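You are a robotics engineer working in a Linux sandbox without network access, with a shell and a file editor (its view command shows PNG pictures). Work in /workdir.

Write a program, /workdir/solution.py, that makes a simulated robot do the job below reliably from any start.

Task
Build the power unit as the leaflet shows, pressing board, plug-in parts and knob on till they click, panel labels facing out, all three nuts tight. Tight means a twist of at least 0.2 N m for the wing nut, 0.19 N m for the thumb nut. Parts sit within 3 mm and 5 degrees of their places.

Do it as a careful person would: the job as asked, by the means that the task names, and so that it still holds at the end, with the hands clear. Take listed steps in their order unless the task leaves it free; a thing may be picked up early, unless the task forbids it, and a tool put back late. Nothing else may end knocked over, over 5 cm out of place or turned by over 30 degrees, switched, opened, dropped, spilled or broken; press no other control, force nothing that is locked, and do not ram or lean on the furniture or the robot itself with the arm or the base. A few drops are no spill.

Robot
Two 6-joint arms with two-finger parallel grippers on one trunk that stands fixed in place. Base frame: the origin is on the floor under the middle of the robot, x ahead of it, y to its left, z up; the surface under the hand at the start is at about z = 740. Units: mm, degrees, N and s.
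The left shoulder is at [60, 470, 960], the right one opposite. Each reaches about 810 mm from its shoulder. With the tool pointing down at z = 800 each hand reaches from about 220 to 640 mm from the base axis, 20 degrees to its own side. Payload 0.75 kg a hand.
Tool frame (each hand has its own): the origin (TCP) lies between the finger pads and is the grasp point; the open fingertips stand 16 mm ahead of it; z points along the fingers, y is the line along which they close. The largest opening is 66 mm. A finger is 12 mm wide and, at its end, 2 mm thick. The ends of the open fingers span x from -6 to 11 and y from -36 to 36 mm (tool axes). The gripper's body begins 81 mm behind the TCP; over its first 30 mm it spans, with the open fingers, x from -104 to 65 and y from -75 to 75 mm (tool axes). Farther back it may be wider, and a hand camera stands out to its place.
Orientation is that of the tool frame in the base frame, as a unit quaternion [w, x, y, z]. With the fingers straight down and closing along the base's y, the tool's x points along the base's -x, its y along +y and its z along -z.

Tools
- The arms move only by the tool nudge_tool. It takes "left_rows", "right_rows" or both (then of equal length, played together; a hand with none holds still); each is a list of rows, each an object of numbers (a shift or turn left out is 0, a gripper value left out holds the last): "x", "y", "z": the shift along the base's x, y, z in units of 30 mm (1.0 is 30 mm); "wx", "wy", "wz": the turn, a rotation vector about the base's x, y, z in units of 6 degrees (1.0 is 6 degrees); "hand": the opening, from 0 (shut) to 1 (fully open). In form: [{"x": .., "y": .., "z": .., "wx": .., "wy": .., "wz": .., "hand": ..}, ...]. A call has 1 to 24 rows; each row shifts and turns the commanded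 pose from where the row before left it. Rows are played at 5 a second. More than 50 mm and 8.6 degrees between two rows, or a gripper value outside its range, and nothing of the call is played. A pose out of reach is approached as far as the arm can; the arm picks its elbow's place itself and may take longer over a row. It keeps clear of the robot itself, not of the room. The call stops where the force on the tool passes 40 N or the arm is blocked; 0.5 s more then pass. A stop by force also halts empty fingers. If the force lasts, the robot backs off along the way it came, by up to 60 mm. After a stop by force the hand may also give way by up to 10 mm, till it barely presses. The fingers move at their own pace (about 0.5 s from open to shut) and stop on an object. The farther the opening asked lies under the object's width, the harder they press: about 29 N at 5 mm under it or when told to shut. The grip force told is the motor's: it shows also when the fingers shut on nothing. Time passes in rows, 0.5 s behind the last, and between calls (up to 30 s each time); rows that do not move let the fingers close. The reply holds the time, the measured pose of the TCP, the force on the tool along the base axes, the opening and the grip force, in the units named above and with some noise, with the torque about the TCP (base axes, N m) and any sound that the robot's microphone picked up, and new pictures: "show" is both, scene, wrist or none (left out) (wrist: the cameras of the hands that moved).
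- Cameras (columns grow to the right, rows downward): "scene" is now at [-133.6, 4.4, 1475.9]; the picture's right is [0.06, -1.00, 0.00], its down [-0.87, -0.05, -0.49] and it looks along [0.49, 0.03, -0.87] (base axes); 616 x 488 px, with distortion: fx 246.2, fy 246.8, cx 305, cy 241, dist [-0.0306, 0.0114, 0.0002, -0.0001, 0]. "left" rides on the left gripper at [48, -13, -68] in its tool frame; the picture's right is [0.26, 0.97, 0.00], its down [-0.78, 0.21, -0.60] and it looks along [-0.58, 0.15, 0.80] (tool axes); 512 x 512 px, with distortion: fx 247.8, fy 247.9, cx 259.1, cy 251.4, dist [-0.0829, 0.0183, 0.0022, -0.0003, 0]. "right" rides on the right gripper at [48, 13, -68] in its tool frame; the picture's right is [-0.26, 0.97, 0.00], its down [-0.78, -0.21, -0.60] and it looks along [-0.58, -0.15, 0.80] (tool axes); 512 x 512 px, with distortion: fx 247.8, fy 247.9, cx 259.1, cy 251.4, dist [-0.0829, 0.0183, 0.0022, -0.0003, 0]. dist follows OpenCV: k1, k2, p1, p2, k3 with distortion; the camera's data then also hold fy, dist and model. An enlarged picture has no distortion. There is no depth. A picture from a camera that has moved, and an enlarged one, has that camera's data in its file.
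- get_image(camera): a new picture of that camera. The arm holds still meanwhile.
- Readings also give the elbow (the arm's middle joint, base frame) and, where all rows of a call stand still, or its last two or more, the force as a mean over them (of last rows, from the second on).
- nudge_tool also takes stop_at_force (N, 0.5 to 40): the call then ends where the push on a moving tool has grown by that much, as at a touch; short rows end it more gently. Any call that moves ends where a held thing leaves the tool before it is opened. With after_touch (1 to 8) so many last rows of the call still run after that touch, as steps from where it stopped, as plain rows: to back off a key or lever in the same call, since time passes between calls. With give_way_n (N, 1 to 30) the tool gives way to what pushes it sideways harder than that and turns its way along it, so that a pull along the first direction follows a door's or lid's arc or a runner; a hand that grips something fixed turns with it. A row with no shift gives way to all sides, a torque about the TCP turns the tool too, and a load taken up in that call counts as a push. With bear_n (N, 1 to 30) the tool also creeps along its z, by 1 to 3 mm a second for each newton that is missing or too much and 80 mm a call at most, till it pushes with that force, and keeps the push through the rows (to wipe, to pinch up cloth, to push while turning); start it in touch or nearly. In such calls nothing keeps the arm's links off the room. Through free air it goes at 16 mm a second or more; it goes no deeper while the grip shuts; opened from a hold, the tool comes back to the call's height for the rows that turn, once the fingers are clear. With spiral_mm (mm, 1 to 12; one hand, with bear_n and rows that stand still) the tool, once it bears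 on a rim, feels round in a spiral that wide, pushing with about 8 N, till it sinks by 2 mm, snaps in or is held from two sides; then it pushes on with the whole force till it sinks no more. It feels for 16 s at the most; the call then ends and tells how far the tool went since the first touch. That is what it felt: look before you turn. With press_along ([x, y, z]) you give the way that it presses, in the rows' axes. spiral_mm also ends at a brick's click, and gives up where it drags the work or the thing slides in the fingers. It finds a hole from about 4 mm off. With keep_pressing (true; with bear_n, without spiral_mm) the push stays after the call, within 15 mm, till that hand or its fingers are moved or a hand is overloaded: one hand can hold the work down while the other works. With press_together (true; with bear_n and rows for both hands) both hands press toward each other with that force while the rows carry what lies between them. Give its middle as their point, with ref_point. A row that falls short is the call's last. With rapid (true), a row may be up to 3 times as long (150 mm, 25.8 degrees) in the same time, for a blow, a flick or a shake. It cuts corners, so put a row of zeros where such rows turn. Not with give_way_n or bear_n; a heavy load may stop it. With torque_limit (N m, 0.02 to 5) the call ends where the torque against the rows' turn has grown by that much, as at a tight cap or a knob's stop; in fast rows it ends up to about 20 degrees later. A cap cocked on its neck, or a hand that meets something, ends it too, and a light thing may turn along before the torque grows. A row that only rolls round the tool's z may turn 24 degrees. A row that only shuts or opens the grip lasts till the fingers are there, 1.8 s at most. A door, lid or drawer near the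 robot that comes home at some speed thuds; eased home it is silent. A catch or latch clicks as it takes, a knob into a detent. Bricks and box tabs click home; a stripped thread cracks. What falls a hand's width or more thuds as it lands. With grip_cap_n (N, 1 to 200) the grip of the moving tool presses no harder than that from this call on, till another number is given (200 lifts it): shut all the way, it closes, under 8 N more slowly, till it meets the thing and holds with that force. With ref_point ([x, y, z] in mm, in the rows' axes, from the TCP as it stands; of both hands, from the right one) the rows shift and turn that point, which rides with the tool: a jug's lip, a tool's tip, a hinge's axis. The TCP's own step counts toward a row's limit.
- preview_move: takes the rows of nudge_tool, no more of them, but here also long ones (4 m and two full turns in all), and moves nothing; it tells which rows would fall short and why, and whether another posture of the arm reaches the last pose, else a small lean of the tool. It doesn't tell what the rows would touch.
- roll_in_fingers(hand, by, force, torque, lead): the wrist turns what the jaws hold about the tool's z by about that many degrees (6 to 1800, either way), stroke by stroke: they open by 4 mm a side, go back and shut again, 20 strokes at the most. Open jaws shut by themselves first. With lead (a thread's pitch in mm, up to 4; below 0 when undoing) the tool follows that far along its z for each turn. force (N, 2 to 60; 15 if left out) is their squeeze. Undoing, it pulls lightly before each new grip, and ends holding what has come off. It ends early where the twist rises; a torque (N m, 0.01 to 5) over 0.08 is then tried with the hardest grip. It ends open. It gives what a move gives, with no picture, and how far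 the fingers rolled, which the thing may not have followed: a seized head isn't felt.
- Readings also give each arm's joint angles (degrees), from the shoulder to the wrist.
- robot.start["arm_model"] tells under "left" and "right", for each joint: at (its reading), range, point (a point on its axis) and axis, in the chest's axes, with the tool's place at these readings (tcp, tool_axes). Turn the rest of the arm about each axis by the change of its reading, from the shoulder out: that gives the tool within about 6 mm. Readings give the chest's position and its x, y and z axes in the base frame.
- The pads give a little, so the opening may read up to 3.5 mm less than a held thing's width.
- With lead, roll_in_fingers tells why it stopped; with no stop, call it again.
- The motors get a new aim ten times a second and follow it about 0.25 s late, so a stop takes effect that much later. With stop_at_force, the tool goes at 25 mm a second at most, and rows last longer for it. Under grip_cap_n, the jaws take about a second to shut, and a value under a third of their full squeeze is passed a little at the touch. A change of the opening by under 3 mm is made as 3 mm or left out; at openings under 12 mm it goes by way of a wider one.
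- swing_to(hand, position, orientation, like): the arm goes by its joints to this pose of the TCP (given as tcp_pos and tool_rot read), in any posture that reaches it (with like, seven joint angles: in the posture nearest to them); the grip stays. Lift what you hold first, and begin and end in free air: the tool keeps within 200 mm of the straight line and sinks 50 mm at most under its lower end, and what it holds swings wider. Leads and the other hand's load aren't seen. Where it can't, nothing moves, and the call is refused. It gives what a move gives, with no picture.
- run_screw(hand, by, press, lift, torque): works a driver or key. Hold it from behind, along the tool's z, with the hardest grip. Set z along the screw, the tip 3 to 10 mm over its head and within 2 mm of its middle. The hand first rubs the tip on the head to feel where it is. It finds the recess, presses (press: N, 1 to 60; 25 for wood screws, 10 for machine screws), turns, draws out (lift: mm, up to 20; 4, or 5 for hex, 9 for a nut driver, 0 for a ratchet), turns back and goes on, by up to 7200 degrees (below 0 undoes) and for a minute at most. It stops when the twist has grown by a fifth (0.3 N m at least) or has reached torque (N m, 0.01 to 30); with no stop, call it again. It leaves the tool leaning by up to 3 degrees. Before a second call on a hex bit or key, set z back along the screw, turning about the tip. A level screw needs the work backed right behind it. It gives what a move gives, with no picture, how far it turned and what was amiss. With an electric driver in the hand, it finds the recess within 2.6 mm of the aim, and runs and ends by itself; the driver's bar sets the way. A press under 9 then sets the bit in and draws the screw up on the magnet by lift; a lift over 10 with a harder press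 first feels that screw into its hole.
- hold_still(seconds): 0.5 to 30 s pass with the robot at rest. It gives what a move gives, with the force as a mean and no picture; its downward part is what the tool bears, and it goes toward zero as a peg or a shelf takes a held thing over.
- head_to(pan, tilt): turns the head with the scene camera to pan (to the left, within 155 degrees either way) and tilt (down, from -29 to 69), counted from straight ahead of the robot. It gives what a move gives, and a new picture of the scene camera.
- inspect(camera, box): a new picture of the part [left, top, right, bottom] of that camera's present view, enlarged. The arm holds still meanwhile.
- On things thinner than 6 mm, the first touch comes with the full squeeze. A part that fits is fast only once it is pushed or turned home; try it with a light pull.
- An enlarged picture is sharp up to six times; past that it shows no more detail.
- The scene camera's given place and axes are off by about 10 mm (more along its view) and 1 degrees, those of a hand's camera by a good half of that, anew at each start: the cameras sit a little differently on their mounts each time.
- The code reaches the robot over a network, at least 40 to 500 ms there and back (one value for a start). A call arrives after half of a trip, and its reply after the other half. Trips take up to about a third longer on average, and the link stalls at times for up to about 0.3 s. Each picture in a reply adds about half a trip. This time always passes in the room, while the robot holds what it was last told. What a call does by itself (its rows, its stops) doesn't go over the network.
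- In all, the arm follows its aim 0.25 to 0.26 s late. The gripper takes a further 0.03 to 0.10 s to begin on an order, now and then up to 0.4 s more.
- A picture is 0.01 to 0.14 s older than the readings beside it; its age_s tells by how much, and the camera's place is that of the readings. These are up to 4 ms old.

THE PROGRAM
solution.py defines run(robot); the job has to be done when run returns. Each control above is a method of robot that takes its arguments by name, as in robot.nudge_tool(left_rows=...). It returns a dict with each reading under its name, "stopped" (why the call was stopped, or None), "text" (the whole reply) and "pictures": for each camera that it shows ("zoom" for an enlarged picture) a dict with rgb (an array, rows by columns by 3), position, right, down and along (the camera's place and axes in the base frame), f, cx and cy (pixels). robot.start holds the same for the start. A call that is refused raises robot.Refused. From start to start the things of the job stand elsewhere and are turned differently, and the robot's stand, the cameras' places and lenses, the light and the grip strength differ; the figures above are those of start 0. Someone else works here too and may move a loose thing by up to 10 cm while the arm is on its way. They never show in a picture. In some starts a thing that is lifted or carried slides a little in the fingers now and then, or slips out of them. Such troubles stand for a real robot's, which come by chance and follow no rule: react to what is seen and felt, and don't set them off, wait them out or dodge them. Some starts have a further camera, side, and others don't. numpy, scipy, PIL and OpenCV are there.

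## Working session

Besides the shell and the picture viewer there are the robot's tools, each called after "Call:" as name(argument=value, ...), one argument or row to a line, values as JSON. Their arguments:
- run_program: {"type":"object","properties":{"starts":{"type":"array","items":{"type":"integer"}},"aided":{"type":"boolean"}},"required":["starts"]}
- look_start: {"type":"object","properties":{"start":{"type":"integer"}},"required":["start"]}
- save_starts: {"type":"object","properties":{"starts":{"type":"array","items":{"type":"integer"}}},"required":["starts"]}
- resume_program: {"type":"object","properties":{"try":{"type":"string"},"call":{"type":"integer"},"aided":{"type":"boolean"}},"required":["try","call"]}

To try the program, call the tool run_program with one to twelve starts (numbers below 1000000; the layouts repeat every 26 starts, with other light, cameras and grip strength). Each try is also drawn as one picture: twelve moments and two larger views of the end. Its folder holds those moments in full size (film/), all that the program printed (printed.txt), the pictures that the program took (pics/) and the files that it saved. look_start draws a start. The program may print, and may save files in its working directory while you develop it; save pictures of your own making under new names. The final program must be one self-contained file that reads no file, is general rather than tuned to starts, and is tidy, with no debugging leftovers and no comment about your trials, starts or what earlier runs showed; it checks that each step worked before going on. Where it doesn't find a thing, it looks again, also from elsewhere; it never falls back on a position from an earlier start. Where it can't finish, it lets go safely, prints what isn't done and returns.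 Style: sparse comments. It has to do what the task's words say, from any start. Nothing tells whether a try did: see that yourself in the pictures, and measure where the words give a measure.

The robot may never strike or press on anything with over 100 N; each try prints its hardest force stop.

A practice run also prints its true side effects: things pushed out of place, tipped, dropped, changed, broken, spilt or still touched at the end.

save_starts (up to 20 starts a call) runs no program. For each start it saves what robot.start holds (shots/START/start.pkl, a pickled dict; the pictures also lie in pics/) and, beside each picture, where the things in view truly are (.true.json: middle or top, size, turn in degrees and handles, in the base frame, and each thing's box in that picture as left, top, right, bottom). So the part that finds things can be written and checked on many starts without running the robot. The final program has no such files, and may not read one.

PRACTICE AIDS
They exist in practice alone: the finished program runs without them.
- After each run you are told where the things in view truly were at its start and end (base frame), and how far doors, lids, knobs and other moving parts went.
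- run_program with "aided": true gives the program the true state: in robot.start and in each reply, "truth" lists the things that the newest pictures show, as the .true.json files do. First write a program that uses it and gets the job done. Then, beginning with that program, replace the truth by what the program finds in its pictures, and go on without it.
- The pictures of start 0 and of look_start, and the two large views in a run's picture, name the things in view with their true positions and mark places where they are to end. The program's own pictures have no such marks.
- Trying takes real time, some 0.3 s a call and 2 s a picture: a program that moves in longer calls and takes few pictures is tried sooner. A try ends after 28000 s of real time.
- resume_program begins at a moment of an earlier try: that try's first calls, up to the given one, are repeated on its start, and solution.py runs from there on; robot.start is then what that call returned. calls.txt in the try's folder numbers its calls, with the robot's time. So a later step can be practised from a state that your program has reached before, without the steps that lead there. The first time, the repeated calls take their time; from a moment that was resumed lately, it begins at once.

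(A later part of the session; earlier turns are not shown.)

```bash
cd /workdir && cat src/m_build.py
```

```text
# ---------------------------------------------------------------- handling parts

AIM_SHIFTS = np.array([(0, 0, 0), (0, 0, 0), (-1.2, 0, 0), (1.2, 0, 0), (0, 1.2, 0), (0, -1.2, 0), (-2.4, 0, 0), (2.4, 0, 0)])


def slipping(twists, torque):
    """Whether the fingers have begun to slide round a nut that is tight."""
    return max(twists) > max(torque + 0.02, twists[-1] + 0.07) or sum(twist > torque - 0.02 for twist in twists) > 10


class Hands:
    def __init__(self, robot):
        self.arms = [Arm(robot, side) for side in SHOULDERS]
        self.world, self.load, self.shifts = World(self.arms), None, cycle(AIM_SHIFTS)

    def opening(self, T, width, relief, most):
        """The widest opening that leaves the fingers clear of the neighbours."""
        return next((min(width + room, OPENING) for room in range(most, 5, -2)
                     if relief.pinch(T, min(width + room, OPENING), True) < 0), width + 5)

    def hover(self, arm, T, relief, least, width=None):
        points = self.load.hull if self.load else np.zeros((0, 3))
        height = max(least, relief.lift(apply(T, np.vstack([hand_at(width or arm.width), points]))) + 12)
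        self.world.make_way(arm)
        arm.travel(arm.aloft(T, height, 3.5), relief, width, points)

    def take(self, arm, T, width, name):
        """Comes down from the hover to T and grips."""
        arm.slide(arm.aloft(T, arm.tool[2, 3] - T[2, 3] - 6, 1.5))
        arm.poise(T, PAD, 0.6)
        for most in (14, 6):
            if 1.8 < arm.tool[2, 3] - T[2, 3] < most:
                arm.close_in(T, PAD)
        if width == PANEL_HEIGHT:
            arm.sink([2] * 4)
        log("at", offset(T, arm.tool) * U)  #D
        if arm.tool[2, 3] > T[2, 3] + 3:
            arm.kin.shunned.append(T)
            raise Trouble(f"the fingers do not get down round the {name}")
        arm.grip(0)
        log("grip", arm.width, arm.reply[arm.side + "_grasp_force"])  #D
        if arm.width < 0.35 * width - 0.5 or abs(arm.width + 1.2 - width) > 3.5:
            arm.grip(width + 10)
            raise Trouble(f"a poor grip on the {name}")

    def pick(self, thing, route):
        world = self.world
        for _ in range(4):
            cost, arm, approach, grasp, width = route.pick(thing.pose)
            if arm is None:
                raise Trouble(f"no way to grip the {thing.name} and bring it there")
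            planned = thing.pose @ approach
            log("== pick", thing.name, cost, arm.side, width, np.arccos(-planned[2, 2] * 0.9999) / DEG)  #D
            self.hover(arm, planned, world.relief(), 35, self.opening(planned, width, route.relief, thing.kind.room))
            if not world.sight(arm, thing, thing.kind.prior, 10):
                thing.lost = True
                raise Trouble(f"the {thing.name} is not where it was")
            if not thing.told:
                raise Trouble(f"the {thing.name} lies differently")
            if (abs(offset(planned, thing.pose @ approach)) < np.repeat((14, 12 * DEG), 3)).all():
                break
        else:
            raise Trouble(f"the {thing.name} is seen somewhere else each time")
        try:
            self.take(arm, thing.pose @ approach, width, thing.name)
        except Trouble:
            thing.misses += 1
            thing.lost = thing.fallen = thing.misses % 3 == 0
            raise
        self.load, thing.fallen = Load(arm, thing, grasp, width), False
        self.lift(route)

    def lift(self, route):
        arm, thing = self.load.arm, self.load.thing
        low = arm.tool[2, 3]
        arm.rise(max(route.relief.lift(apply(thing.pose, thing.kind.hull), True), 0) + 18, 8)
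        if arm.tool[2, 3] < low + 5:
            if (norm((route.goals - thing.pose)[:, :3, 3], axis=1) < 9).any():
                self.let_go(route.relief)
                raise Home(f"the {thing.name} sits fast")
            arm.rise(32, 8)
        self.check_load()

    def check_load(self, doubt=0.0, thorough=False):
        """Feels and looks that the part is in the fingers; a panel that is held by its faces takes a thorough check to see."""
        load = self.load
        if load.held and load.width < 3 and thorough:
            self.world.sight_panel(load)
        if not load.held or load.width > 3 and not self.world.sight_held(load, doubt):
            raise Trouble(f"the {load.thing.name} has slipped")

    def let_go(self, relief):
        load, arm = self.load, self.load.arm
        arm.relax()
        load.thing.pose, self.load = arm.tool @ load.pose, None
        arm.grip(self.opening(arm.tool, max(load.width, arm.width), relief, min(load.thing.kind.room - 5, 14)))
        arm.rise(36, 10)

    def set_down(self, pose, relief, feel=True):
        load, arm = self.load, self.load.arm
        self.hover(arm, pose @ inv(load.pose), relief, 32)
        if not load.held:
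            raise Trouble(f"the {load.thing.name} has slipped")
        load.thing.lost = not self.world.sight_held(load)
        T = pose @ inv(load.pose)
        with suppress(Stopped):
            if load.seen:
                arm.poise(raised(T, -2), PAD, 0)
            for most in (2.3, 3.5):
                if arm.tool[2, 3] > T[2, 3] + 1.5:
                    arm.sink([2.5] * (18 if feel else int((arm.tool[2, 3] - T[2, 3]) / 2.5 + 0.5)), most)
        log("down", offset(T, arm.tool) * U)  #D
        if load.seen and arm.tool[2, 3] > T[2, 3] + 5:
            self.world.free[cells_of(apply(pose, load.thing.kind.hull))] = False
            raise Trouble(f"something is in the way of the {load.thing.name}")
        self.let_go(relief)
        load.thing.pose = pose

    def hand_over(self, along, lean):
        """Passes a panel to the other hand, which takes its upper edge this far from the middle, and leaning away."""
        load, thing, giver, relief = self.load, self.load.thing, self.load.arm, self.world.relief(self.load.thing)
        taker, away = self.world.other_arm(giver), rz(np.pi * (apply(inv(load.pose), -60 * UP)[0] > 0))
        grasp = away @ shift(along, 0, 42) @ ry(lean * DEG) @ DOWN @ shift(-PAD)
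        self.world.make_way(giver)
        giver.travel(self.world.meeting(load, grasp) @ inv(load.pose), relief, None, load.hull)
        self.check_load()
        thing.pose = giver.tool @ load.pose
        taker.travel(thing.pose @ grasp @ shift(0, 0, -70), relief, 30)
        taker.slide(thing.pose @ grasp, 8)
        taker.grip(0)
        log("handed", offset(thing.pose @ grasp, taker.tool) * U, taker.width, giver.width, taker.q / DEG, giver.q / DEG)  #D
        taken = Load(taker, thing, grasp, 2)
        self.load, leaving = (taken, load) if taken.held else (load, taken)
        leaving.arm.grip(leaving.width + 28)
        leaving.arm.slide(leaving.arm.tool @ shift(0, 0, -70), 8)
        self.world.make_way(self.load.arm)
        if self.load is load:
            raise Trouble(f"the other hand has missed the {thing.name}")

    def stand_in_rack(self):
        """Stands the held panel in the rack, which also turns it straight in the fingers."""
        thing, rack = self.load.thing, self.world.named("rack")
        arm, relief = self.world.nearest_arm(rack.middle), self.world.relief(thing)
        while self.load.width == PANEL_HEIGHT or self.load.arm is not arm:
            self.hand_over(*((55, 40) if self.load.arm is arm else (40, 10)))
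        load = self.load
        slot = min(rack.pose @ STOCK["rack"][0][1] @ KINDS[thing.name].twins, key=lambda T: arm.kin.strain(T @ load.grasp))
        self.hover(arm, slot @ load.grasp, relief, 70)
        self.check_load(thorough=True)
        straight = shift(apply(inv(load.pose), PAD) - apply(load.grasp, PAD)) @ load.grasp
        droop = max(slot[2, 3] - apply(slot @ straight, load.hull)[:, 2].min(), 0)
        arm.poise(raised(slot @ straight, 16 + droop), PAD)
        arm.close_in(raised(slot @ straight, 16 + droop), PAD)
        load.pose = inv(straight)
        if not self.feed(slot, 5):
            raise Trouble(f"the {thing.name} does not go into the rack")
        self.let_go(relief)
        thing.lost = True

    def look_ahead(self, thing, route):
        """A large part hides the unit, so the arm that is to put it in looks at the unit beforehand."""
        if thing.name in LARGE:
            _, arm, _, grasp, width = route.pick(thing.pose)
            if arm and route.put(arm, grasp, width)[2]:
                self.world.check_unit(self.world.face(self.world.named("chassis").middle, 230, UP, [arm]))

    def carry(self, thing, route):
        """Takes a thing by the route's stops, till it is held fit for the goal, which is returned."""
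        for _ in range(6):
            if not self.load:
                self.look_ahead(thing, route)
                self.pick(thing, route)
            cost, pose, there = route.put(self.load.arm, inv(self.load.pose), self.load.width)
            log("put", cost, there, pose[:3, 3])  #D
            if not np.isfinite(cost):
                raise Trouble(f"no place for the {thing.name} as it is held")
            if there:
                return pose
            self.set_down(pose, route.relief)
            if not len(route.goals):
                return pose
        raise Trouble(f"the {thing.name} does not come to lie right in the hand")

    def aim(self, site, local, relief):
        """Holds the part over its site, ever anew and a little elsewhere. Yields its place as seen from there."""
        world, load, arm = self.world, self.load, self.load.arm
        host = world.named(site.host)
        marks = load.thing.kind.hull * (1, 1, 0) * (len(load.thing.kind.same) < YAWS and not site.torque)

        def seated():
            return host.pose @ local @ inv(load.pose)

        self.hover(arm, host.pose @ shift(site.shy) @ local @ inv(load.pose), relief, site.entry + 34)
        for change in islice(self.shifts, 2 if site.part == "lid" else len(AIM_SHIFTS)):
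            self.check_load(thorough=True)
            if load.thing.shape.radius < 70:
                world.check_unit(arm)
            else:
                world.sight_unit(arm, 8)
            swing = norm(offset(load.grasp, inv(load.pose))[3:])
            if slack(arm.kin.rough_joints(seated())) < -4 * DEG or "panel" in site.part and swing > 9 * DEG:
                raise Trouble(f"the {site.part} has turned in the fingers")
            aside = shift(seated()[:3, :3] @ change * (1, 1, 0) + (site.entry + 2) * UP)
            for again in range(3):
                arm.poise(aside @ seated(), load.pose[:3, 3])
                if not again:
                    self.check_load(doubt=0.1)
                    world.sight_unit(arm)
                arm.close_in(aside @ seated(), load.pose[:3, 3])
                log("at", offset(aside @ seated() @ load.pose, arm.tool @ load.pose) * U)  #D
                if arm.miss(aside @ seated(), apply(load.pose, marks)) < 0.7 + 0.2 * again:
                    break
            yield host.pose @ local
            arm.slide(arm.aloft(seated(), site.entry + 34, 3), 8)
        raise Trouble(f"the {site.part} does not go in")

    def feed(self, place, snug):
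        """Lowers the part towards its place, feeling its way; True if less than `snug` is left."""
        load, arm = self.load, self.load.arm
        for entered in range(12):
            long = max(load.height_over(place) - 16, 0)
            arm.sink([3, 3, 3, *[long / (long // 12 + 1)] * int(np.ceil(long / 12)), 3, 3, 3, 3, 3], 5.5 if entered else 2.3)
            before = load.height_over(place)
            log("sunk", offset(place, arm.tool @ load.pose) * U)  #D
            if before < snug:
                return True
            arm.jiggle(min(2 * DEG, 1.5 / load.thing.shape.radius))
            log("wiggled", offset(place, arm.tool @ load.pose) * U)  #D
            if load.height_over(place) > before - 1.2:
                break
        return load.height_over(place) < snug

    def push(self, place, snug):
        """Pushes the held part in; False if that only tips it."""
        load, arm = self.load, self.load.arm
        for force in (8, 14, 20, 26):
            if not arm.clicked:
                arm.shove(force)
                log("push", force, offset(place, arm.tool @ load.pose) * U, np.array(arm.reply[arm.side + "_ft_force"]))  #D
            if not arm.clicked:
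                self.check_load()
                if norm(offset(place, arm.tool @ load.pose)[3:5]) > 5 * DEG or load.height_over(place) > snug + 1.5:
                    arm.relax()
                    return False
        return True

    def insert(self, site, local, relief):
        """Puts the held part into its site and lets go."""
        self.load.arm.heard = ""
        for k, place in enumerate(self.aim(site, local, relief)):
            snug = site.snug + 0.12 * k
            if self.feed(place, snug) and (not site.clicks or self.push(place, snug)) or self.load.arm.clicked:
                break
        self.let_go(relief)

    def press(self, arm, thing):
        """Presses on the part below with the fingertips, ever harder till it clicks."""
        top = apply(thing.pose, thing.kind.top)
        T = shift(top - apply(arm.tool, (PAD[0], 0, TIP))) @ arm.tool
        arm.slide(arm.aloft(T, 34, 2))
        arm.grip(6)
        arm.poise(T, PAD, 0.5)
        arm.sink([3] * 5)
        for force in (12, 18, 24, 29, 34):
            if not arm.clicked:
                arm.shove(force)
                log("press", force, offset(T, arm.tool) * U, np.array(arm.reply[arm.side + "_ft_force"]))  #D
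        arm.relax()
        arm.rise(25, 10)
        arm.grip(50)

    def screw(self, nut, torque, before):
        """Gives the nut one stroke, and returns the twists that were felt; `before` is the last one so far."""
        (width, upright), axis, chassis = NUT_GRIPS[nut.name], nut.pose[:3, 3], self.world.named("chassis")
        arm, relief = self.world.nearest_arm(axis), self.world.relief(nut)
        T = max(plumb(nut.pose) @ nut.kind.same @ upright,
                key=lambda T: len(arm.stroke(about(axis, rz(12 * DEG)) @ T, axis, relief)))
        self.hover(arm, T, relief, 33, 44)
        if not any(self.world.sight(arm, nut, spread(search / 2, 1, 1, 30), search) for search in (6, 20)):
            chassis.lost = True
            raise Missing(f"the {nut.name} is not seen on its thread")
        log("nut", (inv(chassis.pose) @ nut.pose)[:3, 3])  #D
        T = min(plumb(nut.pose) @ nut.kind.same @ upright, key=lambda T: norm(offset(arm.tool, T)[3:]))
        if norm(offset(arm.tool, T)[3:]) > 12 * DEG or arm.miss(T, PAD) > 14:
            return []
        arm.grip(width + 14)
        self.take(arm, T, width, nut.name)
        held, path = inv(arm.tool) @ nut.pose, arm.stroke(arm.tool, nut.pose[:3, 3], relief)[1:]
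        twists, firm = [min(before, 0.15)], arm.width - 1.2
        while len(path) and arm.width > firm and twists[-1] < torque + 0.08 and not slipping(twists, torque):
            rows, path = np.split(path, [1 if max(twists[-3:]) > 0.12 or twists[-1] > 0.08 else 4])
            try:
                twists.append(arm.twist(rows, twists[-1]))
            except Stopped:
                break
            log("twist", twists[-1], arm.width)  #D
        arm.relax()
        nut.pose = shift(*(nut.pose - arm.tool @ held)[:2, 3], 0) @ arm.tool @ held
        arm.grip(width + 14)
        arm.rise(30, 10)
        return twists[1:]

    def drag(self, arm, T, move):
        """Pulls the unit along by the stud that the hand grips at T, just as hard as it takes."""
        chassis, way, force = self.world.named("chassis"), unit(move), 3.0
        local = inv(chassis.pose) @ T
        self.hover(arm, T, self.world.relief(), 40, 26)
        self.world.check_unit(arm)
        self.take(arm, chassis.pose @ local, 6, "stud")
        start, done, chassis.lost = arm.tool, 0.0, True
        for _ in range(70):
            before, ahead = arm.tool, shift(way * (done + 4)) @ start
            arm.play([arm.kin.joints(ahead)], push=[np.r_[force * way + (ahead - before)[:3, 3] * (0.15, 0.15, 0), 0, 0, 0]])
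            step = (apply(arm.tool, PAD) - apply(before, PAD)) * (1, 1, 0)
            done, force = done + step @ way, np.clip(force + 0.25 * np.clip(6 - step @ way, -6, 5), 1.5, 24)
            chassis.pose = dragged(chassis.pose, apply(local, PAD), unit(step), norm(step))[-1]
            log("drag", done, force, offset(shift(way * done) @ start, arm.tool) * U, arm.width)  #D
            if done > norm(move) - 4:
                break
        arm.relax()
        arm.grip(26)
        arm.rise(60, 12)
        chassis.lost = not self.world.sight_unit(arm, 25)
```

```bash
cd /workdir && cat src/n_job.py
```

```text
# ---------------------------------------------------------------- the job

TRIES = 10


class Job:
    def __init__(self, robot):
        self.robot, self.hands = robot, Hands(robot)
        self.world, self.sites = self.hands.world, list(STEPS)

    def persist(self, step, *about):
        for _ in range(TRIES):
            try:
                return step(*about)
            except (Trouble, self.robot.Refused) as trouble:
                log("!!! TROUBLE", trouble)  #D
                last = trouble
                self.recover()
        raise Trouble(last)

    def recover(self):
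        """Gets the hands clear after a mishap."""
        load = self.hands.load
        for arm in self.hands.arms:
            if not arm.parked:
                with suppress(Stopped):
                    arm.relax()
                    if load and load.arm is arm:
                        load.thing.pose = arm.tool @ load.pose
                        if not load.held:
                            load.thing.lost, load.thing.fallen, self.hands.load = True, True, None
                    elif arm.squeezing:
                        arm.grip(arm.width + 10)
                    points = np.vstack([hand_at(arm.width), *([load.hull] if load and load.arm is arm else [])])
                    lift = self.world.relief(load and load.thing).lift(apply(arm.tool, points)) + 20
                    if lift > 5:
                        arm.rise(min(lift, 90), 10)

    def refind(self, thing):
        """Makes sure that it is known where the thing is, and which way round."""
        if thing.lost:
            self.world.search(thing)
        if not thing.told and not self.world.tell_apart(thing):
            thing.lost = True
            raise Trouble(f"the {thing.name} is not where it was")

    def put_aside(self, things, footprint=np.zeros((0, 3))):
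        for thing in things:
            log("== aside", thing.name)  #D
            if not self.hands.load:
                self.refind(thing)
            if "panel" in thing.name:
                self.hands.stand_in_rack()
            else:
                self.hands.carry(thing, self.world.route_aside(thing, footprint))

    def stand_up(self, thing):
        if "panel" in thing.name:
            route = Route(self.hands.arms, thing.kind, self.world.relief(thing), np.zeros((0, 4, 4)))
            route.ahead = thing.kind.prices
            self.hands.pick(thing, route)
            self.hands.stand_in_rack()
        else:
            route = self.world.route_upright(thing)
            self.hands.set_down(self.hands.carry(thing, route), route.relief, feel=False)
            thing.lost = True

    def pull(self, pull):
        log("== pull", pull.arm.side, pull.move, [t.name for t in pull.blockers])  #D
        self.put_aside(pull.blockers, posed(pull.poses, UNIT_OUTLINE))
        self.hands.drag(pull.arm, pull.tool, pull.move)
        self.refind(self.world.named("chassis"))

    def get_ready(self, thing):
        """Frees the hands where it can, finds what is lost, and draws the unit within reach for the next part."""
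        world, chassis, load = self.world, self.world.named("chassis"), self.hands.load
        if load and (load.thing is not thing or world.has_room_for(load)):
            self.put_aside([load.thing])
        for other in (chassis, *world.things):
            if other.lost:
                self.refind(other)
        for _ in range(4):
            if not self.hands.load and world.overreach(chassis.pose, self.sites[:1])[0] > 0:
                for pull in islice(world.pulls(self.sites, False), 1):
                    self.pull(pull)

    def open_route(self, thing, site):
        """The part's route, once the other parts or the unit are out of its way."""
        for _ in range(4):
            route = self.world.route(thing, site)
            if self.hands.load or route.pick(thing.pose).arm:
                return route
            blockers = self.world.blockers(thing, site)
            if blockers:
                self.put_aside(*blockers)
            else:
                self.pull(self.world.freeing_pull(thing, self.sites))
        raise Trouble(f"the {thing.name} has no way to its place")

    def place(self, site, thing):
        world, hands, host = self.world, self.hands, self.world.named(site.host)
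        self.get_ready(thing)
        if not hands.load:
            self.refind(thing)
        if thing.overturned and not hands.load:
            self.stand_up(thing)
            raise Trouble(f"the {thing.name} keeps falling over")
        route = self.open_route(thing, site)
        try:
            goal = hands.carry(thing, route)
        except Home:
            return site.pose
        local, arm = inv(host.pose) @ goal, hands.load.arm
        try:
            hands.insert(site, local, route.relief)
            return self.settle(arm, site, thing, local)
        except Trouble:
            if not (site.clicks and arm.clicked):
                raise
        hands.load, thing.pose = None, host.pose @ local
        self.recover()
        return local

    def settle(self, arm, site, thing, local):
        """Checks a part that was put in, presses it home if need be, and returns its pose on its host."""
        world, hands, host = self.world, self.hands, self.world.named(site.host)
        miss = self.misfit(arm, thing, host, local)
        if site.clicks and not arm.clicked and miss < 7:
            with suppress(Stopped):
                hands.press(arm, thing)
            miss = self.misfit(arm, thing, host, local)
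            for side in world.directions(thing.middle, 3):
                if not arm.clicked and miss < 1:
                    miss = self.misfit(world.face(thing.middle, 150 + thing.shape.radius, side, [arm]), thing, host, local)
        if not (site.clicks and arm.clicked) and miss > (1 if site.clicks else 8 if site.torque else 3):
            raise Trouble(f"the {thing.name} does not sit right")
        if thing.shape.radius > 70 and miss < 3:
            return moved(local, offset(local, inv(host.pose) @ thing.pose) * (1, 1, 0, 0, 0, 1))
        return local

    def misfit(self, arm, thing, host, local):
        """How far the part under the hand is seen to be from its place, a degree of tilt counting 0.6 mm.
        If it seems to lie too deep, its distance from the camera is misjudged."""
        if "panel" in thing.name:
            near_side = max(self.world.sides(thing), key=lambda side: side @ (arm.shoulder[:3, 3] - thing.middle))
            self.world.face(thing.middle, 240, near_side, [arm])
        self.world.sight_unit(arm)
        if not self.world.sight(arm, thing, spread(2, 2, 3, 3), 4, host.pose @ local):
            return np.inf
        d = offset(host.pose @ local, thing.pose)
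        depth = thing.middle - (arm.tool @ arm.kin.eye)[:3, 3]
        d[:3] -= depth * min(d[2], 0) / depth[2]
        log("check", d * U, arm.heard)  #D
        return max(norm(d[:3]), 0.6 * norm(d[3:5]) / DEG)

    def tighten(self, site, nut):
        """Screws the nut down; False if it turns out not to be on its thread."""
        host, twists = self.world.named(site.host), [0.0]
        for _ in range(2):
            self.get_ready(nut)
            nut.pose = shift(*(host.pose @ site.pose - nut.pose)[:2, 3], 0) @ nut.pose
            with suppress(Missing):
                for _ in range(25):
                    twists += self.hands.screw(nut, site.torque, twists[-1])
                    host.pose = shift(*(nut.pose - host.pose @ site.pose)[:2, 3], 0) @ host.pose
                    if max(twists) > site.torque + 0.06 or sum(twist > site.torque for twist in twists) > 3:
                        return True
                raise Trouble(f"the {nut.name} does not get tight")
        nut.lost = nut.fallen = True
        return False

    def build(self, site):
        host, self.hands.shifts = self.world.named(site.host), cycle(AIM_SHIFTS)
        thing = min((thing for thing in self.world.things if thing.name == site.part and not thing.host),
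                    key=lambda thing: norm(thing.middle - host.middle))
        for _ in range(4):
            local = self.persist(self.place, site, thing)
            if not site.torque or self.persist(self.tighten, site, thing):
                turned = site.pose @ rz(heading((inv(host.pose) @ thing.pose)[:, 0]))
                thing.host, thing.local = host, turned if site.torque else local
                return
        raise Trouble(f"the {thing.name} does not stay on its thread")

    def work(self):
        self.persist(self.world.survey)
        while self.sites:
            checkpoint(self)  #D
            self.build(self.sites[0])
            del self.sites[0]

    def retire(self):
        if self.hands.load:
            self.put_aside([self.hands.load.thing])
        self.world.make_way(None)


def run(robot):
    job = Job(robot)
    try:
        job.work()
    except Trouble as trouble:
        print(f"Stopped, because {trouble}. Not done:", ", ".join(site.part for site in job.sites))
    try:
        job.persist(job.retire)
    except Trouble as trouble:
        print(f"The hands are not parked, because {trouble}.")
```

```bash
cd /workdir && cat src/i_things.py; cat dev/full.sh dev/ev.sh dev/ed.py
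```

```text
# ---------------------------------------------------------------- how parts are gripped, and where they go

PAD = np.array([3.7, 0.0, 14.0])
YAWS = 24
ANY_TURN = np.array([rz(2 * np.pi * k / YAWS) for k in range(YAWS)])
DECISIVE = 20.0
LARGE = ["lid", "board"]
PANEL_HEIGHT = 61.5
HAND_BODY = [((-24, 0, 24), 82, [-75]), ((-24, 24), 82, [-97]), ((40, 58), 22, [-68]), ([65], 25, (-81, -100)),
             ((-110, -87, -63, -40), 25, [-88]), ([-113], 25, (-104, -120, -136)),
             ((-30, 30), 30, (-118, -140, -163, -186, -210))]


def hand_points(fine):
    """Points on the shut hand's underside in tool axes, and how far each moves per mm of opening."""
    points = []
    for side, d in product((-1, 1), (0, 3, 6, 10, 14, 19, 25, 32, 40, 49, 59, 70) if fine else (0, 18, 40, 65)):
        gap = 5.5 if fine else 20
        xs = np.linspace(-1.3 - 0.364 * d, 8.7 + 0.218 * d + 8 * (d > 55), 2 + int((10 + 0.6 * d) / gap))
        ys = np.linspace(1.65 + 0.377 * d, 0.1 * d, 1 + int(0.28 * d / gap + 0.5))
        points += [(x, side * y, TIP - d, side / 2) for x in xs for y in ys]
    for xs, half, zs in HAND_BODY:
        points += product(xs, np.linspace(-half, half, 1 + round(half / 11)), zs, [0])
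    points = np.array(points)
    return points[:, :3], points[:, 3:] * (0, 1, 0)


HAND_POINTS = {fine: hand_points(fine) for fine in (False, True)}


def hand_at(width, fine=False):
    points, motion = HAND_POINTS[fine]
    return points + np.asarray(width)[..., None, None] * motion


class Kind:
    """A sort of part. A pinch is the closing axis (or its angle from y), the width there, the point between the pads
    and, if it is a poor one, a price.
    `same` and `alike` count the turns about z that leave the part as it is, or nearly so; `flips` those about x.
    The hand may lean by `most` degrees (by `last` when it puts the part in), and open by `room` more than the width.
    A part that `rolls` does so in the grip."""

    askew = 0.45

    def __init__(self, name, pinches, same=1, alike=1, flips=1, lying="z", fallen="", most=180, last=180, room=30, rolls=False):
        self.name, self.shape, self.last, self.room, self.rolls = name, SHAPES[name], last, room, rolls
        self.same, self.twins = ANY_TURN[::YAWS // same], ANY_TURN[::YAWS // alike]
        self.flips = np.array([about(self.shape.middle, rx(2 * np.pi * k / flips)) for k in range(flips)])
        self.prior = spread(6, 1.5, 0.7, 12) if lying else spread(1.5, 0.3, 0.12, 2)
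        self.lying, self.rests = rests(self.shape, lying), rests(self.shape, lying + fallen)
        grasps = []
        for (axis, width, point, *price), flip, lean in product(pinches, (0, 180)[:1 + same % 2], range(-180, 180, 10)):
            frame = rx(90 * DEG) if axis == "z" else rz({"x": 90, "y": 0}.get(axis, axis) * DEG)
            G = shift(point) @ frame @ rz(flip * DEG) @ ry(lean * DEG) @ DOWN @ shift(-PAD)
            if (axis == "z" or abs(lean) <= most) and self.shape.distance(apply(G, hand_at(width + 3, True))).min() > 0.3:
                grasps.append((G, width, sum(price)))
        self.grasps, self.widths, self.prices = (np.array([g[k] for g in grasps]) for k in range(3))
        low, high = self.shape.low, self.shape.high
        xs, ys = (np.linspace(low[k], high[k], 2 + int((high[k] - low[k]) / 18)) for k in (0, 1))
        self.hull = np.array(list(product(xs, ys, (low[2], high[2])[:1 + (name not in LARGE)])))
        self.top = np.r_[pinches[0][2][:2] if pinches else (0, 0), high[2]]
        if same == YAWS:
            self.hull[:, :2] *= np.minimum(1, high[0] / (norm(self.hull[:, :2], axis=1, keepdims=True) + 1e-9))

    def settled(self, pose):
        """Of the poses that are as good as this one, the nearest to a known way of lying."""
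        same = [about(self.shape.middle, rx(a * DEG)) for a in range(360)] if self.name == "fuse" else self.same
        return max(pose @ same, key=lambda T: max(rest[2, :3] @ T[2, :3] for rest in self.rests))

    def lookalikes(self, pose, overturned=False):
        """Other ways in which the part could lie on this spot."""
        middle, floor = apply(pose, self.shape.middle), apply(pose, self.shape.corners)[:, 2].min()
        for rest in (rest for rest in self.rests if overturned or rest[2, 2] * pose[2, 2] > -0.8):
            axis = np.argmin(abs(rest[2, :3]))
            first = heading(pose[:, np.argmin(abs(pose[2, :3]))]) - heading(rest[:, axis])
            for T in ANY_TURN[:YAWS // len(self.same) if abs(rest[2, 2]) > 0.9 else YAWS:2]:
                yield shift(*middle[:2], floor) @ T @ rz(first) @ rest


class FallenPanel(Kind):
    """A panel that lies or leans, and has to be taken by its long edges."""

    askew = 0.8

    def __init__(self, name):
        super().__init__(name, [("z", PANEL_HEIGHT, (x, y, PANEL_HEIGHT / 2), abs(x) / 100)
                                for x, y in product(range(-112, 113, 14), (-2.2, 2.2))], lying="yY")
        square = abs(self.grasps[:, 1, 2]) > 0.8
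        self.grasps, self.widths, self.prices = self.grasps[square], self.widths[square], self.prices[square]
        self.twins, self.prior = np.array([about(self.shape.middle, ry(a)) for a in (0, np.pi)]), spread(5, 2, 2, 4)


KINDS = {kind.name: kind for kind in (
    Kind("chassis", []),
    Kind("stud", [("y", 6, (0, 0, 6.5))], same=YAWS, most=40),
    Kind("rack", []),
    Kind("fuse holder", []),
    Kind("lid", [("y", 13, (0, 0, 21))], most=40),
    Kind("board", [("x", 22, (-4.7, 2, 16)), ("y", 22, (-4.7, 2, 14))], most=50, room=12),
    Kind("front panel", [("y", 2, (0, 0, 42))], alike=2, lying="", most=30),
    Kind("rear panel", [("y", 2, (0, 0, 42))], alike=2, lying="", most=30),
    Kind("fuse", [("y", 14, (0, 0, 7)), ("y", 14, (11, 0, 7), 0.6), ("y", 14, (-11, 0, 7), 0.6)], same=2, most=40, last=14),
    Kind("transformer", [("y", 54, (0, 0, 18))], same=YAWS, fallen="x"),
    Kind("seat", [("y", 20, (0, 0, 9.5)), ("y", 54, (0, 0, 1.5), 3)], same=YAWS, fallen="xZ", most=130),
    Kind("relay", [("x", 20, (0, 0, 20)), ("y", 28, (0, 0, 20)), ("z", 32, (0, 0, 16))], alike=2,
         lying="zxy", fallen="Z"),
    Kind("capacitor", [("x", 23.5, (0, 0, 29)), ("y", 23.5, (0, 0, 29)), ("z", 43, (0, 0, 21.5)),
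                       ("x", 26, (0, 0, 4.5), 2), ("y", 26, (0, 0, 4.5), 2)], alike=4, lying="zx", fallen="Z", rolls=True),
    Kind("terminal block", [("x", 40, (0, 0, 16)), ("y", 14, (0, 0, 16)), ("z", 24, (0, 0, 12))],
         alike=2, lying="zy", fallen="xZ"),
    Kind("knob", [("y", 24, (0, 0, 9))], same=YAWS, flips=2, fallen="xZ"),
    Kind("choke", [(101.25, 25, (0, 0, 14)), (11.25, 25, (0, 0, 14)),
                   ("x", 25, (0, 0, 17), 1), ("x", 32, (0, 0, 3.5), 1), ("y", 28, (0, 0, 3.5), 1), ("z", 21, (0, 0, 10.5), 1)],
         alike=2, fallen="xyZ", rolls=True),
    Kind("thumb nut", [("y", 25.5, (0, 0, 8))], same=YAWS, fallen="xZ"),
    Kind("disc", [("y", 46, (0, 0, 6))], same=YAWS, most=50),
    Kind("fan", [("x", 15, (0, 0, 38)), ("y", 50, (0, 0, 38)), ("x", 15, (0, 0, 25), 1), ("y", 50, (0, 0, 25), 1),
                 ("z", 50, (0, 0, 25), 1)], alike=2, flips=4, fallen="x"),
    Kind("heat sink", [("x", 50, (0, 0, 21)), ("y", 30, (0, 0, 21))], same=2, fallen="xyZ"),
    Kind("wing nut", [("x", 34, (0, 0, 10)), (107, 33.5, (0, -1, 10), 3), ("x", 34, (0, 0, 6.5), 0.3)],
         same=2, fallen="ydZ", most=140))}


class Site:
    """A part's place on its host. The part meets the host `entry` mm above it, and has found its way in
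    when less than `snug` mm are left. It comes down from a little aside (`shy`) if a wall is near.
    Beyond `reach` from the shoulder, the unit is drawn nearer first."""

    def __init__(self, part, host, place, entry, snug=3.2, clicks=False, torque=0.0, shy=(0, 0, 0), reach=620):
        self.part, self.host, self.pose, self.entry, self.snug = part, host, shift(place), entry, snug
        self.clicks, self.torque, self.shy, self.reach = clicks, torque, shy, reach


NUT_GRIPS = {"wing nut": (14, shift(0, 0, 5) @ DOWN @ shift(-PAD)), "thumb nut": (25.5, shift(0, 0, 7.5) @ DOWN @ shift(-PAD))}
STEPS = [
    Site("seat", "chassis", (-80, 34, 6), 53, reach=655),
    Site("board", "chassis", (40, 0, 11.7), 9, 4.3, clicks=True, shy=(-8, 0, 0), reach=655),
    Site("transformer", "chassis", (-80, 34, 9), 12, reach=655),
    Site("disc", "chassis", (-80, 34, 39), 20, reach=655),
    Site("wing nut", "chassis", (-80, 34, 48), 11, 7.5, torque=0.2, reach=582),
    Site("choke", "board", (-48, -38, 2), 6, clicks=True),
    Site("capacitor", "board", (-50, 2, 2), 6, clicks=True),
    Site("capacitor", "board", (-50, 40, 2), 6, clicks=True),
    Site("heat sink", "board", (34, 40, 2), 6, clicks=True),
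    Site("relay", "board", (-6, -42, 2), 6, clicks=True),
    Site("fuse", "board", (43, -8, 7), 11, 5.7, clicks=True, reach=580),
    Site("fuse", "board", (43, -40, 7), 11, 5.7, clicks=True, reach=580),
    Site("terminal block", "chassis", (70, -98, 6), 6, clicks=True),
    Site("fan", "chassis", (-80, -40, 6), 16),
    Site("front panel", "chassis", (0, -75, 6), 62, 8, reach=560),
    Site("rear panel", "chassis", (0, 75, 6), 62, 8, reach=560),
    Site("lid", "chassis", (0, 0, 68), 15),
    Site("knob", "lid", (70, -48, 4), 12.5, clicks=True),
    Site("thumb nut", "chassis", (-126, 0, 70), 13, 9.5, torque=0.19, reach=578),
    Site("thumb nut", "chassis", (126, 0, 70), 13, 9.5, torque=0.19, reach=578)]


class Thing:
    """A thing in the room; once built in, it rides on its host."""

    def __init__(self, name, pose):
        self.name, self.kind, self.shape = name, KINDS[name], SHAPES[name]
        self.host, self.local = None, pose
        self.lost, self.fallen, self.misses = False, False, 0
        self.votes = np.zeros(len(self.kind.twins))

    @property
    def pose(self):
        return self.host.pose @ self.local if self.host else self.local

    @pose.setter
    def pose(self, T):
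        if self.host:
            self.host.pose = T @ inv(self.local)
        else:
            self.local = T

    @property
    def middle(self):
        return apply(self.pose, self.shape.middle)

    @property
    def as_it_lies(self):
        """Its resting pose, in a list, unless that is upright."""
        return [T for T in (rest @ twin for rest, twin in product(self.kind.rests[1:], self.kind.twins))
                if T[2, :3] @ self.pose[2, :3] > 0.9][:1]

    @property
    def overturned(self):
        """Whether it lies so that no mere changes of grip get it upright."""
        return self.pose[2, 2] < (0.9 if "panel" in self.name else 0.3 if self.name in ("seat", "wing nut") else -2)

    @property
    def told(self):
        """Whether it is known which way round it is."""
        return (self.votes[0] - self.votes[1:] >= DECISIVE).all()

    def found(self, pose):
        self.pose, self.votes, self.lost = pose, 0 * self.votes, False
        self.kind = FallenPanel(self.name) if "panel" in self.name and self.overturned else KINDS[self.name]

    def vote(self, votes):
        votes = self.votes + votes
        self.pose, votes = self.pose @ self.kind.twins[votes.argmax()], np.roll(votes, -votes.argmax())
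        self.votes = votes - votes[1:].max()


class Load:
    """A thing in a hand, with its pose in tool axes. Its anchors are the poses that it was taken in and has slid to."""

    def __init__(self, arm, thing, grasp, width):
        self.arm, self.thing, self.grasp, self.width, self.score, self.seen = arm, thing, grasp, width, 0.0, False
        self.pose = self.squared(inv(arm.tool) @ thing.pose)
        self.anchors = [self.pose]

    def squared(self, T):
        """The pose once the fingers have centred it."""
        pad, closing = apply(T @ self.grasp, PAD), (T @ self.grasp)[:3, 1]
        square = turn(unit(np.cross(closing, (0, 1, 0))) * np.arccos(min(closing[1], 1)))
        return shift(0, -pad[1], 0) @ about(pad, square) @ T

    @property
    def held(self):
        return self.arm.width > 0.35 * self.width - 0.5

    @property
    def hull(self):
        return apply(self.pose, self.thing.kind.hull)

    def height_over(self, place):
        return (self.arm.tool @ self.pose - place)[2, 3]
#!/bin/bash
# the real program with logging, self-contained
cd /workdir
{ cat src/*.py; echo; echo "import glob,pickle,json,sys,time"; cat dev/vis.py; sed -n '5,$p' dev/env.py; sed -n '3,$p' dev/harness.py; cat <<EOT
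TRIES=10;real=run
def run(robot):
  try: real(Spy(robot));log('ALL OVER')
  except Exception: log(traceback.format_exc());print('CRASH')
EOT
} > solution.py
#!/bin/bash
# events of a batch: drops, troubles, ends
for d in runs/$1_*; do echo "== ${d#runs/}"; grep -E "DROPPED|TROUBLE|GAVE UP|ALL |Error|left the tool" $d/log.txt | grep -v "TROUBLE dropped\|TEXT" | sed -E 's/^([0-9]+) [0-9]+ /\1 /; s/!!! TROUBLE (the )?//; s/== DROPPED ([a-z ]+) \[.*/v\1/; s/arm fell short \(stopped in row [0-9]+ \([a-z]+ hand\): //; s/; the commanded.*//' | cut -c1-70 | tr '\n' ';'; echo; done
def sub(p,*pairs):
    p='/workdir/'+p;s=open(p).read()
    for a,b in zip(pairs[::2],pairs[1::2]):
        assert s.count(a)==1,(s.count(a),a)
        s=s.replace(a,b)
    open(p,'w').write(s)
def cut(p,a,b,new):
    "replace from marker a up to (not including) marker b; b=None: to the end"
    p='/workdir/'+p;s=open(p).read();assert s.count(a)==1,(s.count(a),a);i=s.index(a);j=s.index(b,i+1) if b else len(s)
    open(p,'w').write(s[:i]+new+s[j:])
```

```bash
cd /workdir && grep -n -A22 '"chassis"' src/c_parts.py | head -60; grep -n -A6 '"terminal block"' src/c_parts.py
```

```text
112:    "chassis": chassis_solids(),
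113-    "stud": [rod(3, 0, 13, "white")],
114-    "board": board_solids(),
115-    "lid": lid_solids(),
116-    "seat": [rod(27, 0, 3, "white"), rod(9.9, 3, 15, "white"), spot(circle(3.4), 15, "grey")],
117-    "transformer": [rod(23, 0, 3, "copper", "", r_top=26.3), rod(26.3, 3, 7.7, "copper", "s"), rod(27.3, 7.7, 21.2, "yellow"),
118-                    rod(26.15, 21.2, 28.5, "copper", "ts"), spot(circle(11.7), 28.5, "black")],
119-    "disc": [rod(23, 0, 9, "black"), spot(circle(3.4), 9, "ink")],
120-    "wing nut": wing_nut_solids(),
121-    "choke": [*plug(32, 28, 5, "black"), rod(12.6, 7, 20.5, "yellow"), spot(circle(5.7), 20.5, "copper")],
122-    "capacitor": capacitor_solids(),
123-    "heat sink": [prism(rect(50, 30), 0, 6, "black", "bs"),
124-                  *[prism(rect(1.6, 30, 6.05 * k), 6, 32, "black", "ts" if abs(k) == 4 else "t") for k in range(-4, 5)]],
125-    "relay": relay_solids(),
126-    "fuse": fuse_solids(),
127-    "terminal block": terminal_solids(),
128-    "fan": [prism(rect(15, 50), 0, 50, "black"), spot(rect(8, 16, -25), 7.5, "white").at(ry(90 * DEG))],
129-    "front panel": panel_solids("white", [spot(rect(80, 25.5, -55, 34.7), 1.1, "black"),
130-                                          spot(rect(228, 3.2, 0, 7), 1.1, "teal")]),
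131-    "rear panel": panel_solids("black", [prism(rect(60, 30, 60, 30), -1.1, -1, "white", "b"),
132-                                         *[prism(rect(4, 40, x, 30), -1.1, 1.1, "grey", "bt") for x in range(-105, -48, 8)]]),
133-    "knob": [rod(12.1, 0, 17, "orange"), rod(3.4, -0.05, 0, "copper", "b")],
134-    "thumb nut": [rod(7.5, 0, 4, "brass", "b"), rod(12.6, 4, 13.8, "brass"), rod(3.35, -0.05, 13.85, "ink", "bt")],
127:    "terminal block": terminal_solids(),
128-    "fan": [prism(rect(15, 50), 0, 50, "black"), spot(rect(8, 16, -25), 7.5, "white").at(ry(90 * DEG))],
129-    "front panel": panel_solids("white", [spot(rect(80, 25.5, -55, 34.7), 1.1, "black"),
130-                                          spot(rect(228, 3.2, 0, 7), 1.1, "teal")]),
131-    "rear panel": panel_solids("black", [prism(rect(60, 30, 60, 30), -1.1, -1, "white", "b"),
132-                                         *[prism(rect(4, 40, x, 30), -1.1, 1.1, "grey", "bt") for x in range(-105, -48, 8)]]),
133-    "knob": [rod(12.1, 0, 17, "orange"), rod(3.4, -0.05, 0, "copper", "b")],
```

```bash
cd /workdir && cat src/j_plan.py
```

```text
# ---------------------------------------------------------------- planning

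ROBOT = Shape([block(0, 180, -700, 1000, 0, 100, "grey")])
LEAFLET_STAIRS = Shape([block(x, 220, -222, 222, 0, (x + 6) * np.tan(LEAFLET_LEAN), "white") for x in range(-4, 150, 6)])


def within_reach(cells, reach):
    return np.min([norm(cells - shoulder[:2], axis=-1) for shoulder in SHOULDERS.values()], 0) < reach


class Relief:
    """Heights over the bench in cells of 1 mm, widened by 10 mm and, for fine checks, by 2 mm."""

    CORNER = np.array([0, -750, BENCH])

    def __init__(self, bodies):
        self.maps = np.zeros((2, 1800, 1050), np.uint8)
        solids = [apply(T, np.vstack([s.bottom, s.top])) - self.CORNER for shape, T in bodies for s in shape.solids]
        for p in sorted(solids, key=lambda p: p[:, 2].max()):
            outline, height = cv2.convexHull(np.int32(p[:, :2] * 8)), int(np.clip(p[:, 2].max() + 0.8, 1, 255))
            for layer, margin in zip(self.maps, (10, 2)):
                cv2.fillConvexPoly(layer, outline, height, shift=3)
                cv2.polylines(layer, [outline], True, height, 2 * margin, shift=3)

    def height(self, points, fine=False):
        x, y = np.moveaxis(np.clip(points[..., :2] - self.CORNER[:2] + 0.5, 0, (1049, 1799)).astype(int), -1, 0)
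        height = self.maps[np.int8(fine), y, x]
        return np.where(height == 255, 1000.0, height)

    def lift(self, points, fine=False):
        """How far the points have to rise to be clear."""
        return (BENCH + self.height(points, fine) - points[..., 2]).max(-1)

    def pinch(self, tools, widths, fine=False):
        """The same for the hand; its body is given more room than its fingers."""
        points = hand_at(widths, fine)
        body = HAND_POINTS[fine][1][:, 1] == 0
        return self.lift(posed(tools, points) - np.where(body, 7, 1)[:, None] * UP, fine & ~body)


def grasp_costs(arms, relief, poses, grasps, widths, tight, askew=0.15):
    """The cost of holding a part at each pose, with each arm, by each grasp."""
    table = np.full((len(poses), len(arms), len(grasps)), np.inf, np.float32)
    up = poses[:, 2, :3] @ grasps[:, :3, :3]
    pairs = np.argwhere((abs(up[..., 1]) < askew) & (up[..., 2] < -np.cos(61 * DEG + askew / 2)))
    for k in range(0, len(pairs), 1500):
        g, p = pairs[k:k + 1500].T
        tools = poses[p] @ grasps[g]
        cost = np.array([arm.kin.strain(tools) for arm in arms]).T
        near = np.isfinite(cost).any(1)
        g, p, tools, cost = g[near], p[near], tools[near], cost[near]
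        extra = np.where(relief.pinch(tools, widths[g] + 6) > 0, np.inf, 0)
        if tight:
            i = np.flatnonzero(extra)
            for room, price in ((5, 0.3), (10, 0.1)):
                extra[i[relief.pinch(tools[i], widths[g[i]] + room, True) < 0]] = price
        tilt = np.arccos(np.clip(-tools[:, 2, 2], -1, 1))
        extra += 0.3 * tilt + 1.2 * tilt ** 2 + 15 * np.maximum(tilt - 53 * DEG, 0)
        table[p, :, g] = cost + (extra + 5 * tools[:, 2, 1] ** 2)[:, None]
    return table


def cells_of(points):
    x, y = np.moveaxis(np.rint((points[..., :2] - Finder.CELLS[0, 0]) / 4).astype(int), -1, 0)
    return np.clip(x, 0, Finder.CELLS.shape[0] - 1), np.clip(y, 0, Finder.CELLS.shape[1] - 1)


def room_in(free):
    """Each cell's distance from the nearest one that is not free."""
    return 4 * cv2.distanceTransform(np.uint8(free), cv2.DIST_L2, 5)


def meets(footprints, things):
    """Whether each of the things is in the way of each set of points."""
    return np.array([norm((footprints - thing.middle)[..., :2], axis=-1).min(-1) < thing.shape.radius + 12
                     for thing in things]).reshape(len(things), *footprints.shape[:-2])


def dragged(pose, stud, way, length):
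    """The unit's poses as it is pulled along by a stud, about every 10 mm."""
    poses, steps, gyration = [pose], int(abs(length) / 10.01) + 1, 110
    for _ in range(steps):
        lever = np.cross(UP, poses[-1][:3, :3] @ stud) / gyration
        slip = way - lever * (lever @ way) / (1 + lever @ lever)
        poses.append(moved(poses[-1], length / steps * np.r_[slip, 0, 0, lever @ slip / gyration]))
    return np.array(poses)


Pick = namedtuple("Pick", "cost arm approach grasp width")
Pull = namedtuple("Pull", "cost arm tool move blockers poses")


class Route:
    """The cheapest ways for a part to its goal, with stops on the bench to change hand or grip."""

    def __init__(self, arms, kind, relief, goals):
        self.arms, self.kind, self.relief, self.goals = arms, kind, relief, goals
        self.stops, self.worth = np.zeros((0, len(kind.same), 4, 4)), np.zeros(0)
        self.ahead = self.goal_costs(goals, kind.grasps, kind.widths, 0.15).min(0, initial=np.inf) + 3 * kind.prices

    def costs(self, *how):
        return grasp_costs(self.arms, self.relief, *how)

    def goal_costs(self, goals, grasps, widths, askew):
        return 3 * self.costs(goals, grasps, widths, True, askew) + 8 * (-grasps[:, 2, 2] < np.cos(self.kind.last * DEG))

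    def add_stops(self, free, rests, near, crowd=()):
        """Lets the part be set down in the free cells, rather near these points and away from the crowd.
        With no goal, it stays there."""
        kind, cells = self.kind, Finder.CELLS
        room = room_in(free & (self.relief.height(cells, True) == 0))
        turned = np.array([rz(2 * np.pi * k / YAWS) @ rest for rest in rests
                           for k in range(YAWS // len(kind.same) if abs(rest[2, 2]) > 0.9 else YAWS)])
        detour = sum(norm(cells - point[:2], axis=2) ** 2 for point in near) ** 0.5
        merit = np.minimum(room, kind.shape.radius + 35) - 0.06 * detour
        between = np.clip(700 - np.max([norm(cells - at[:2], axis=2) for at in SHOULDERS.values()], 0), 0, 110)
        merit[(room < np.sort(kind.shape.high - kind.shape.low)[1] / 2 + 7) | ~within_reach(cells, 620)] = -np.inf
        stops, prices = [], []
        for bonus in cycle((between, 0)):
            if merit.max() == -np.inf or len(stops) >= 30 * len(turned):
                break
            spot = np.unravel_index((merit + bonus).argmax(), merit.shape)
            merit[norm(cells - cells[spot], axis=2) < (20 if kind.shape.radius > 70 else 45)] = -np.inf
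            poses = shift(*cells[spot], BENCH) @ turned
            gaps, crowding = room[cells_of(posed(poses, kind.hull))].min(1), meets(posed(poses, kind.hull), crowd).sum(0)
            stops += list(poses[gaps > 7])
            prices += list(0.8 + 4 / gaps[gaps > 7] + 1.5 * crowding[gaps > 7] + detour[spot] / 3000)
        self.stops = np.reshape(stops, (-1, 1, 4, 4)) @ kind.same
        table = self.costs(self.stops.reshape(-1, 4, 4), kind.grasps, kind.widths, False)
        table = table.reshape(*self.stops.shape[:2], *table.shape[1:]).min(1) + kind.prices
        onward = self.ahead if len(self.goals) else 0
        for _ in range(5):
            self.worth = prices + (table + onward).min((1, 2))
            np.minimum(self.ahead, (table + self.worth[:, None, None]).min(0, initial=np.inf), out=self.ahead)

    def pick(self, pose):
        """The best way to begin from this pose. If need be, the fingers meet the part higher up, or askew and turn it."""
        kind, best = self.kind, Pick(np.inf, None, None, None, 0)
        for lift, a in product((0, 3), np.array([0, 12, -12, 24, -24, 33, -33]) * DEG):
            if best.cost > self.ahead.min() + 2 + 4 * abs(a) + lift:
                turned = raised(about(apply(pose, kind.shape.middle), rz(a)) @ pose, lift)
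                across = kind.widths / np.cos(a) + 16 * np.tan(abs(a))
                total = (self.costs(turned @ kind.same, kind.grasps, across, True, kind.askew) + self.ahead
                         + np.where(across < 62, 4 * abs(a) + lift, np.inf))
                s, arm, g = np.unravel_index(total.argmin(), total.shape)
                grasp = kind.same[s] @ kind.grasps[g]
                if total.min() < best.cost:
                    best = Pick(total.min(), self.arms[arm], inv(pose) @ turned @ grasp, grasp, kind.widths[g])
        return best

    def put(self, arm, grasp, width):
        """The cost of the best pose for the part held so, that pose, and whether it is the goal."""
        a, stops, worth = self.arms.index(arm), self.stops.reshape(-1, 4, 4), np.repeat(self.worth, len(self.kind.same))
        held, total = (grasp[None], np.array([width])), np.inf
        for grace in (0, 2, 5):
            at_goals = self.goal_costs(raised(self.goals, min(grace, 2)), *held, 0.3)[:, a, 0]
            at_stops = self.costs(raised(stops, grace), *held, False, 0.4)[:, a, 0] + worth
            total = np.minimum(total, 0.4 * grace + np.r_[at_goals, at_stops, np.inf])
        best = total.argmin()
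        return total[best], np.concatenate([self.goals, stops, [np.eye(4)]])[best], best < len(self.goals)
```

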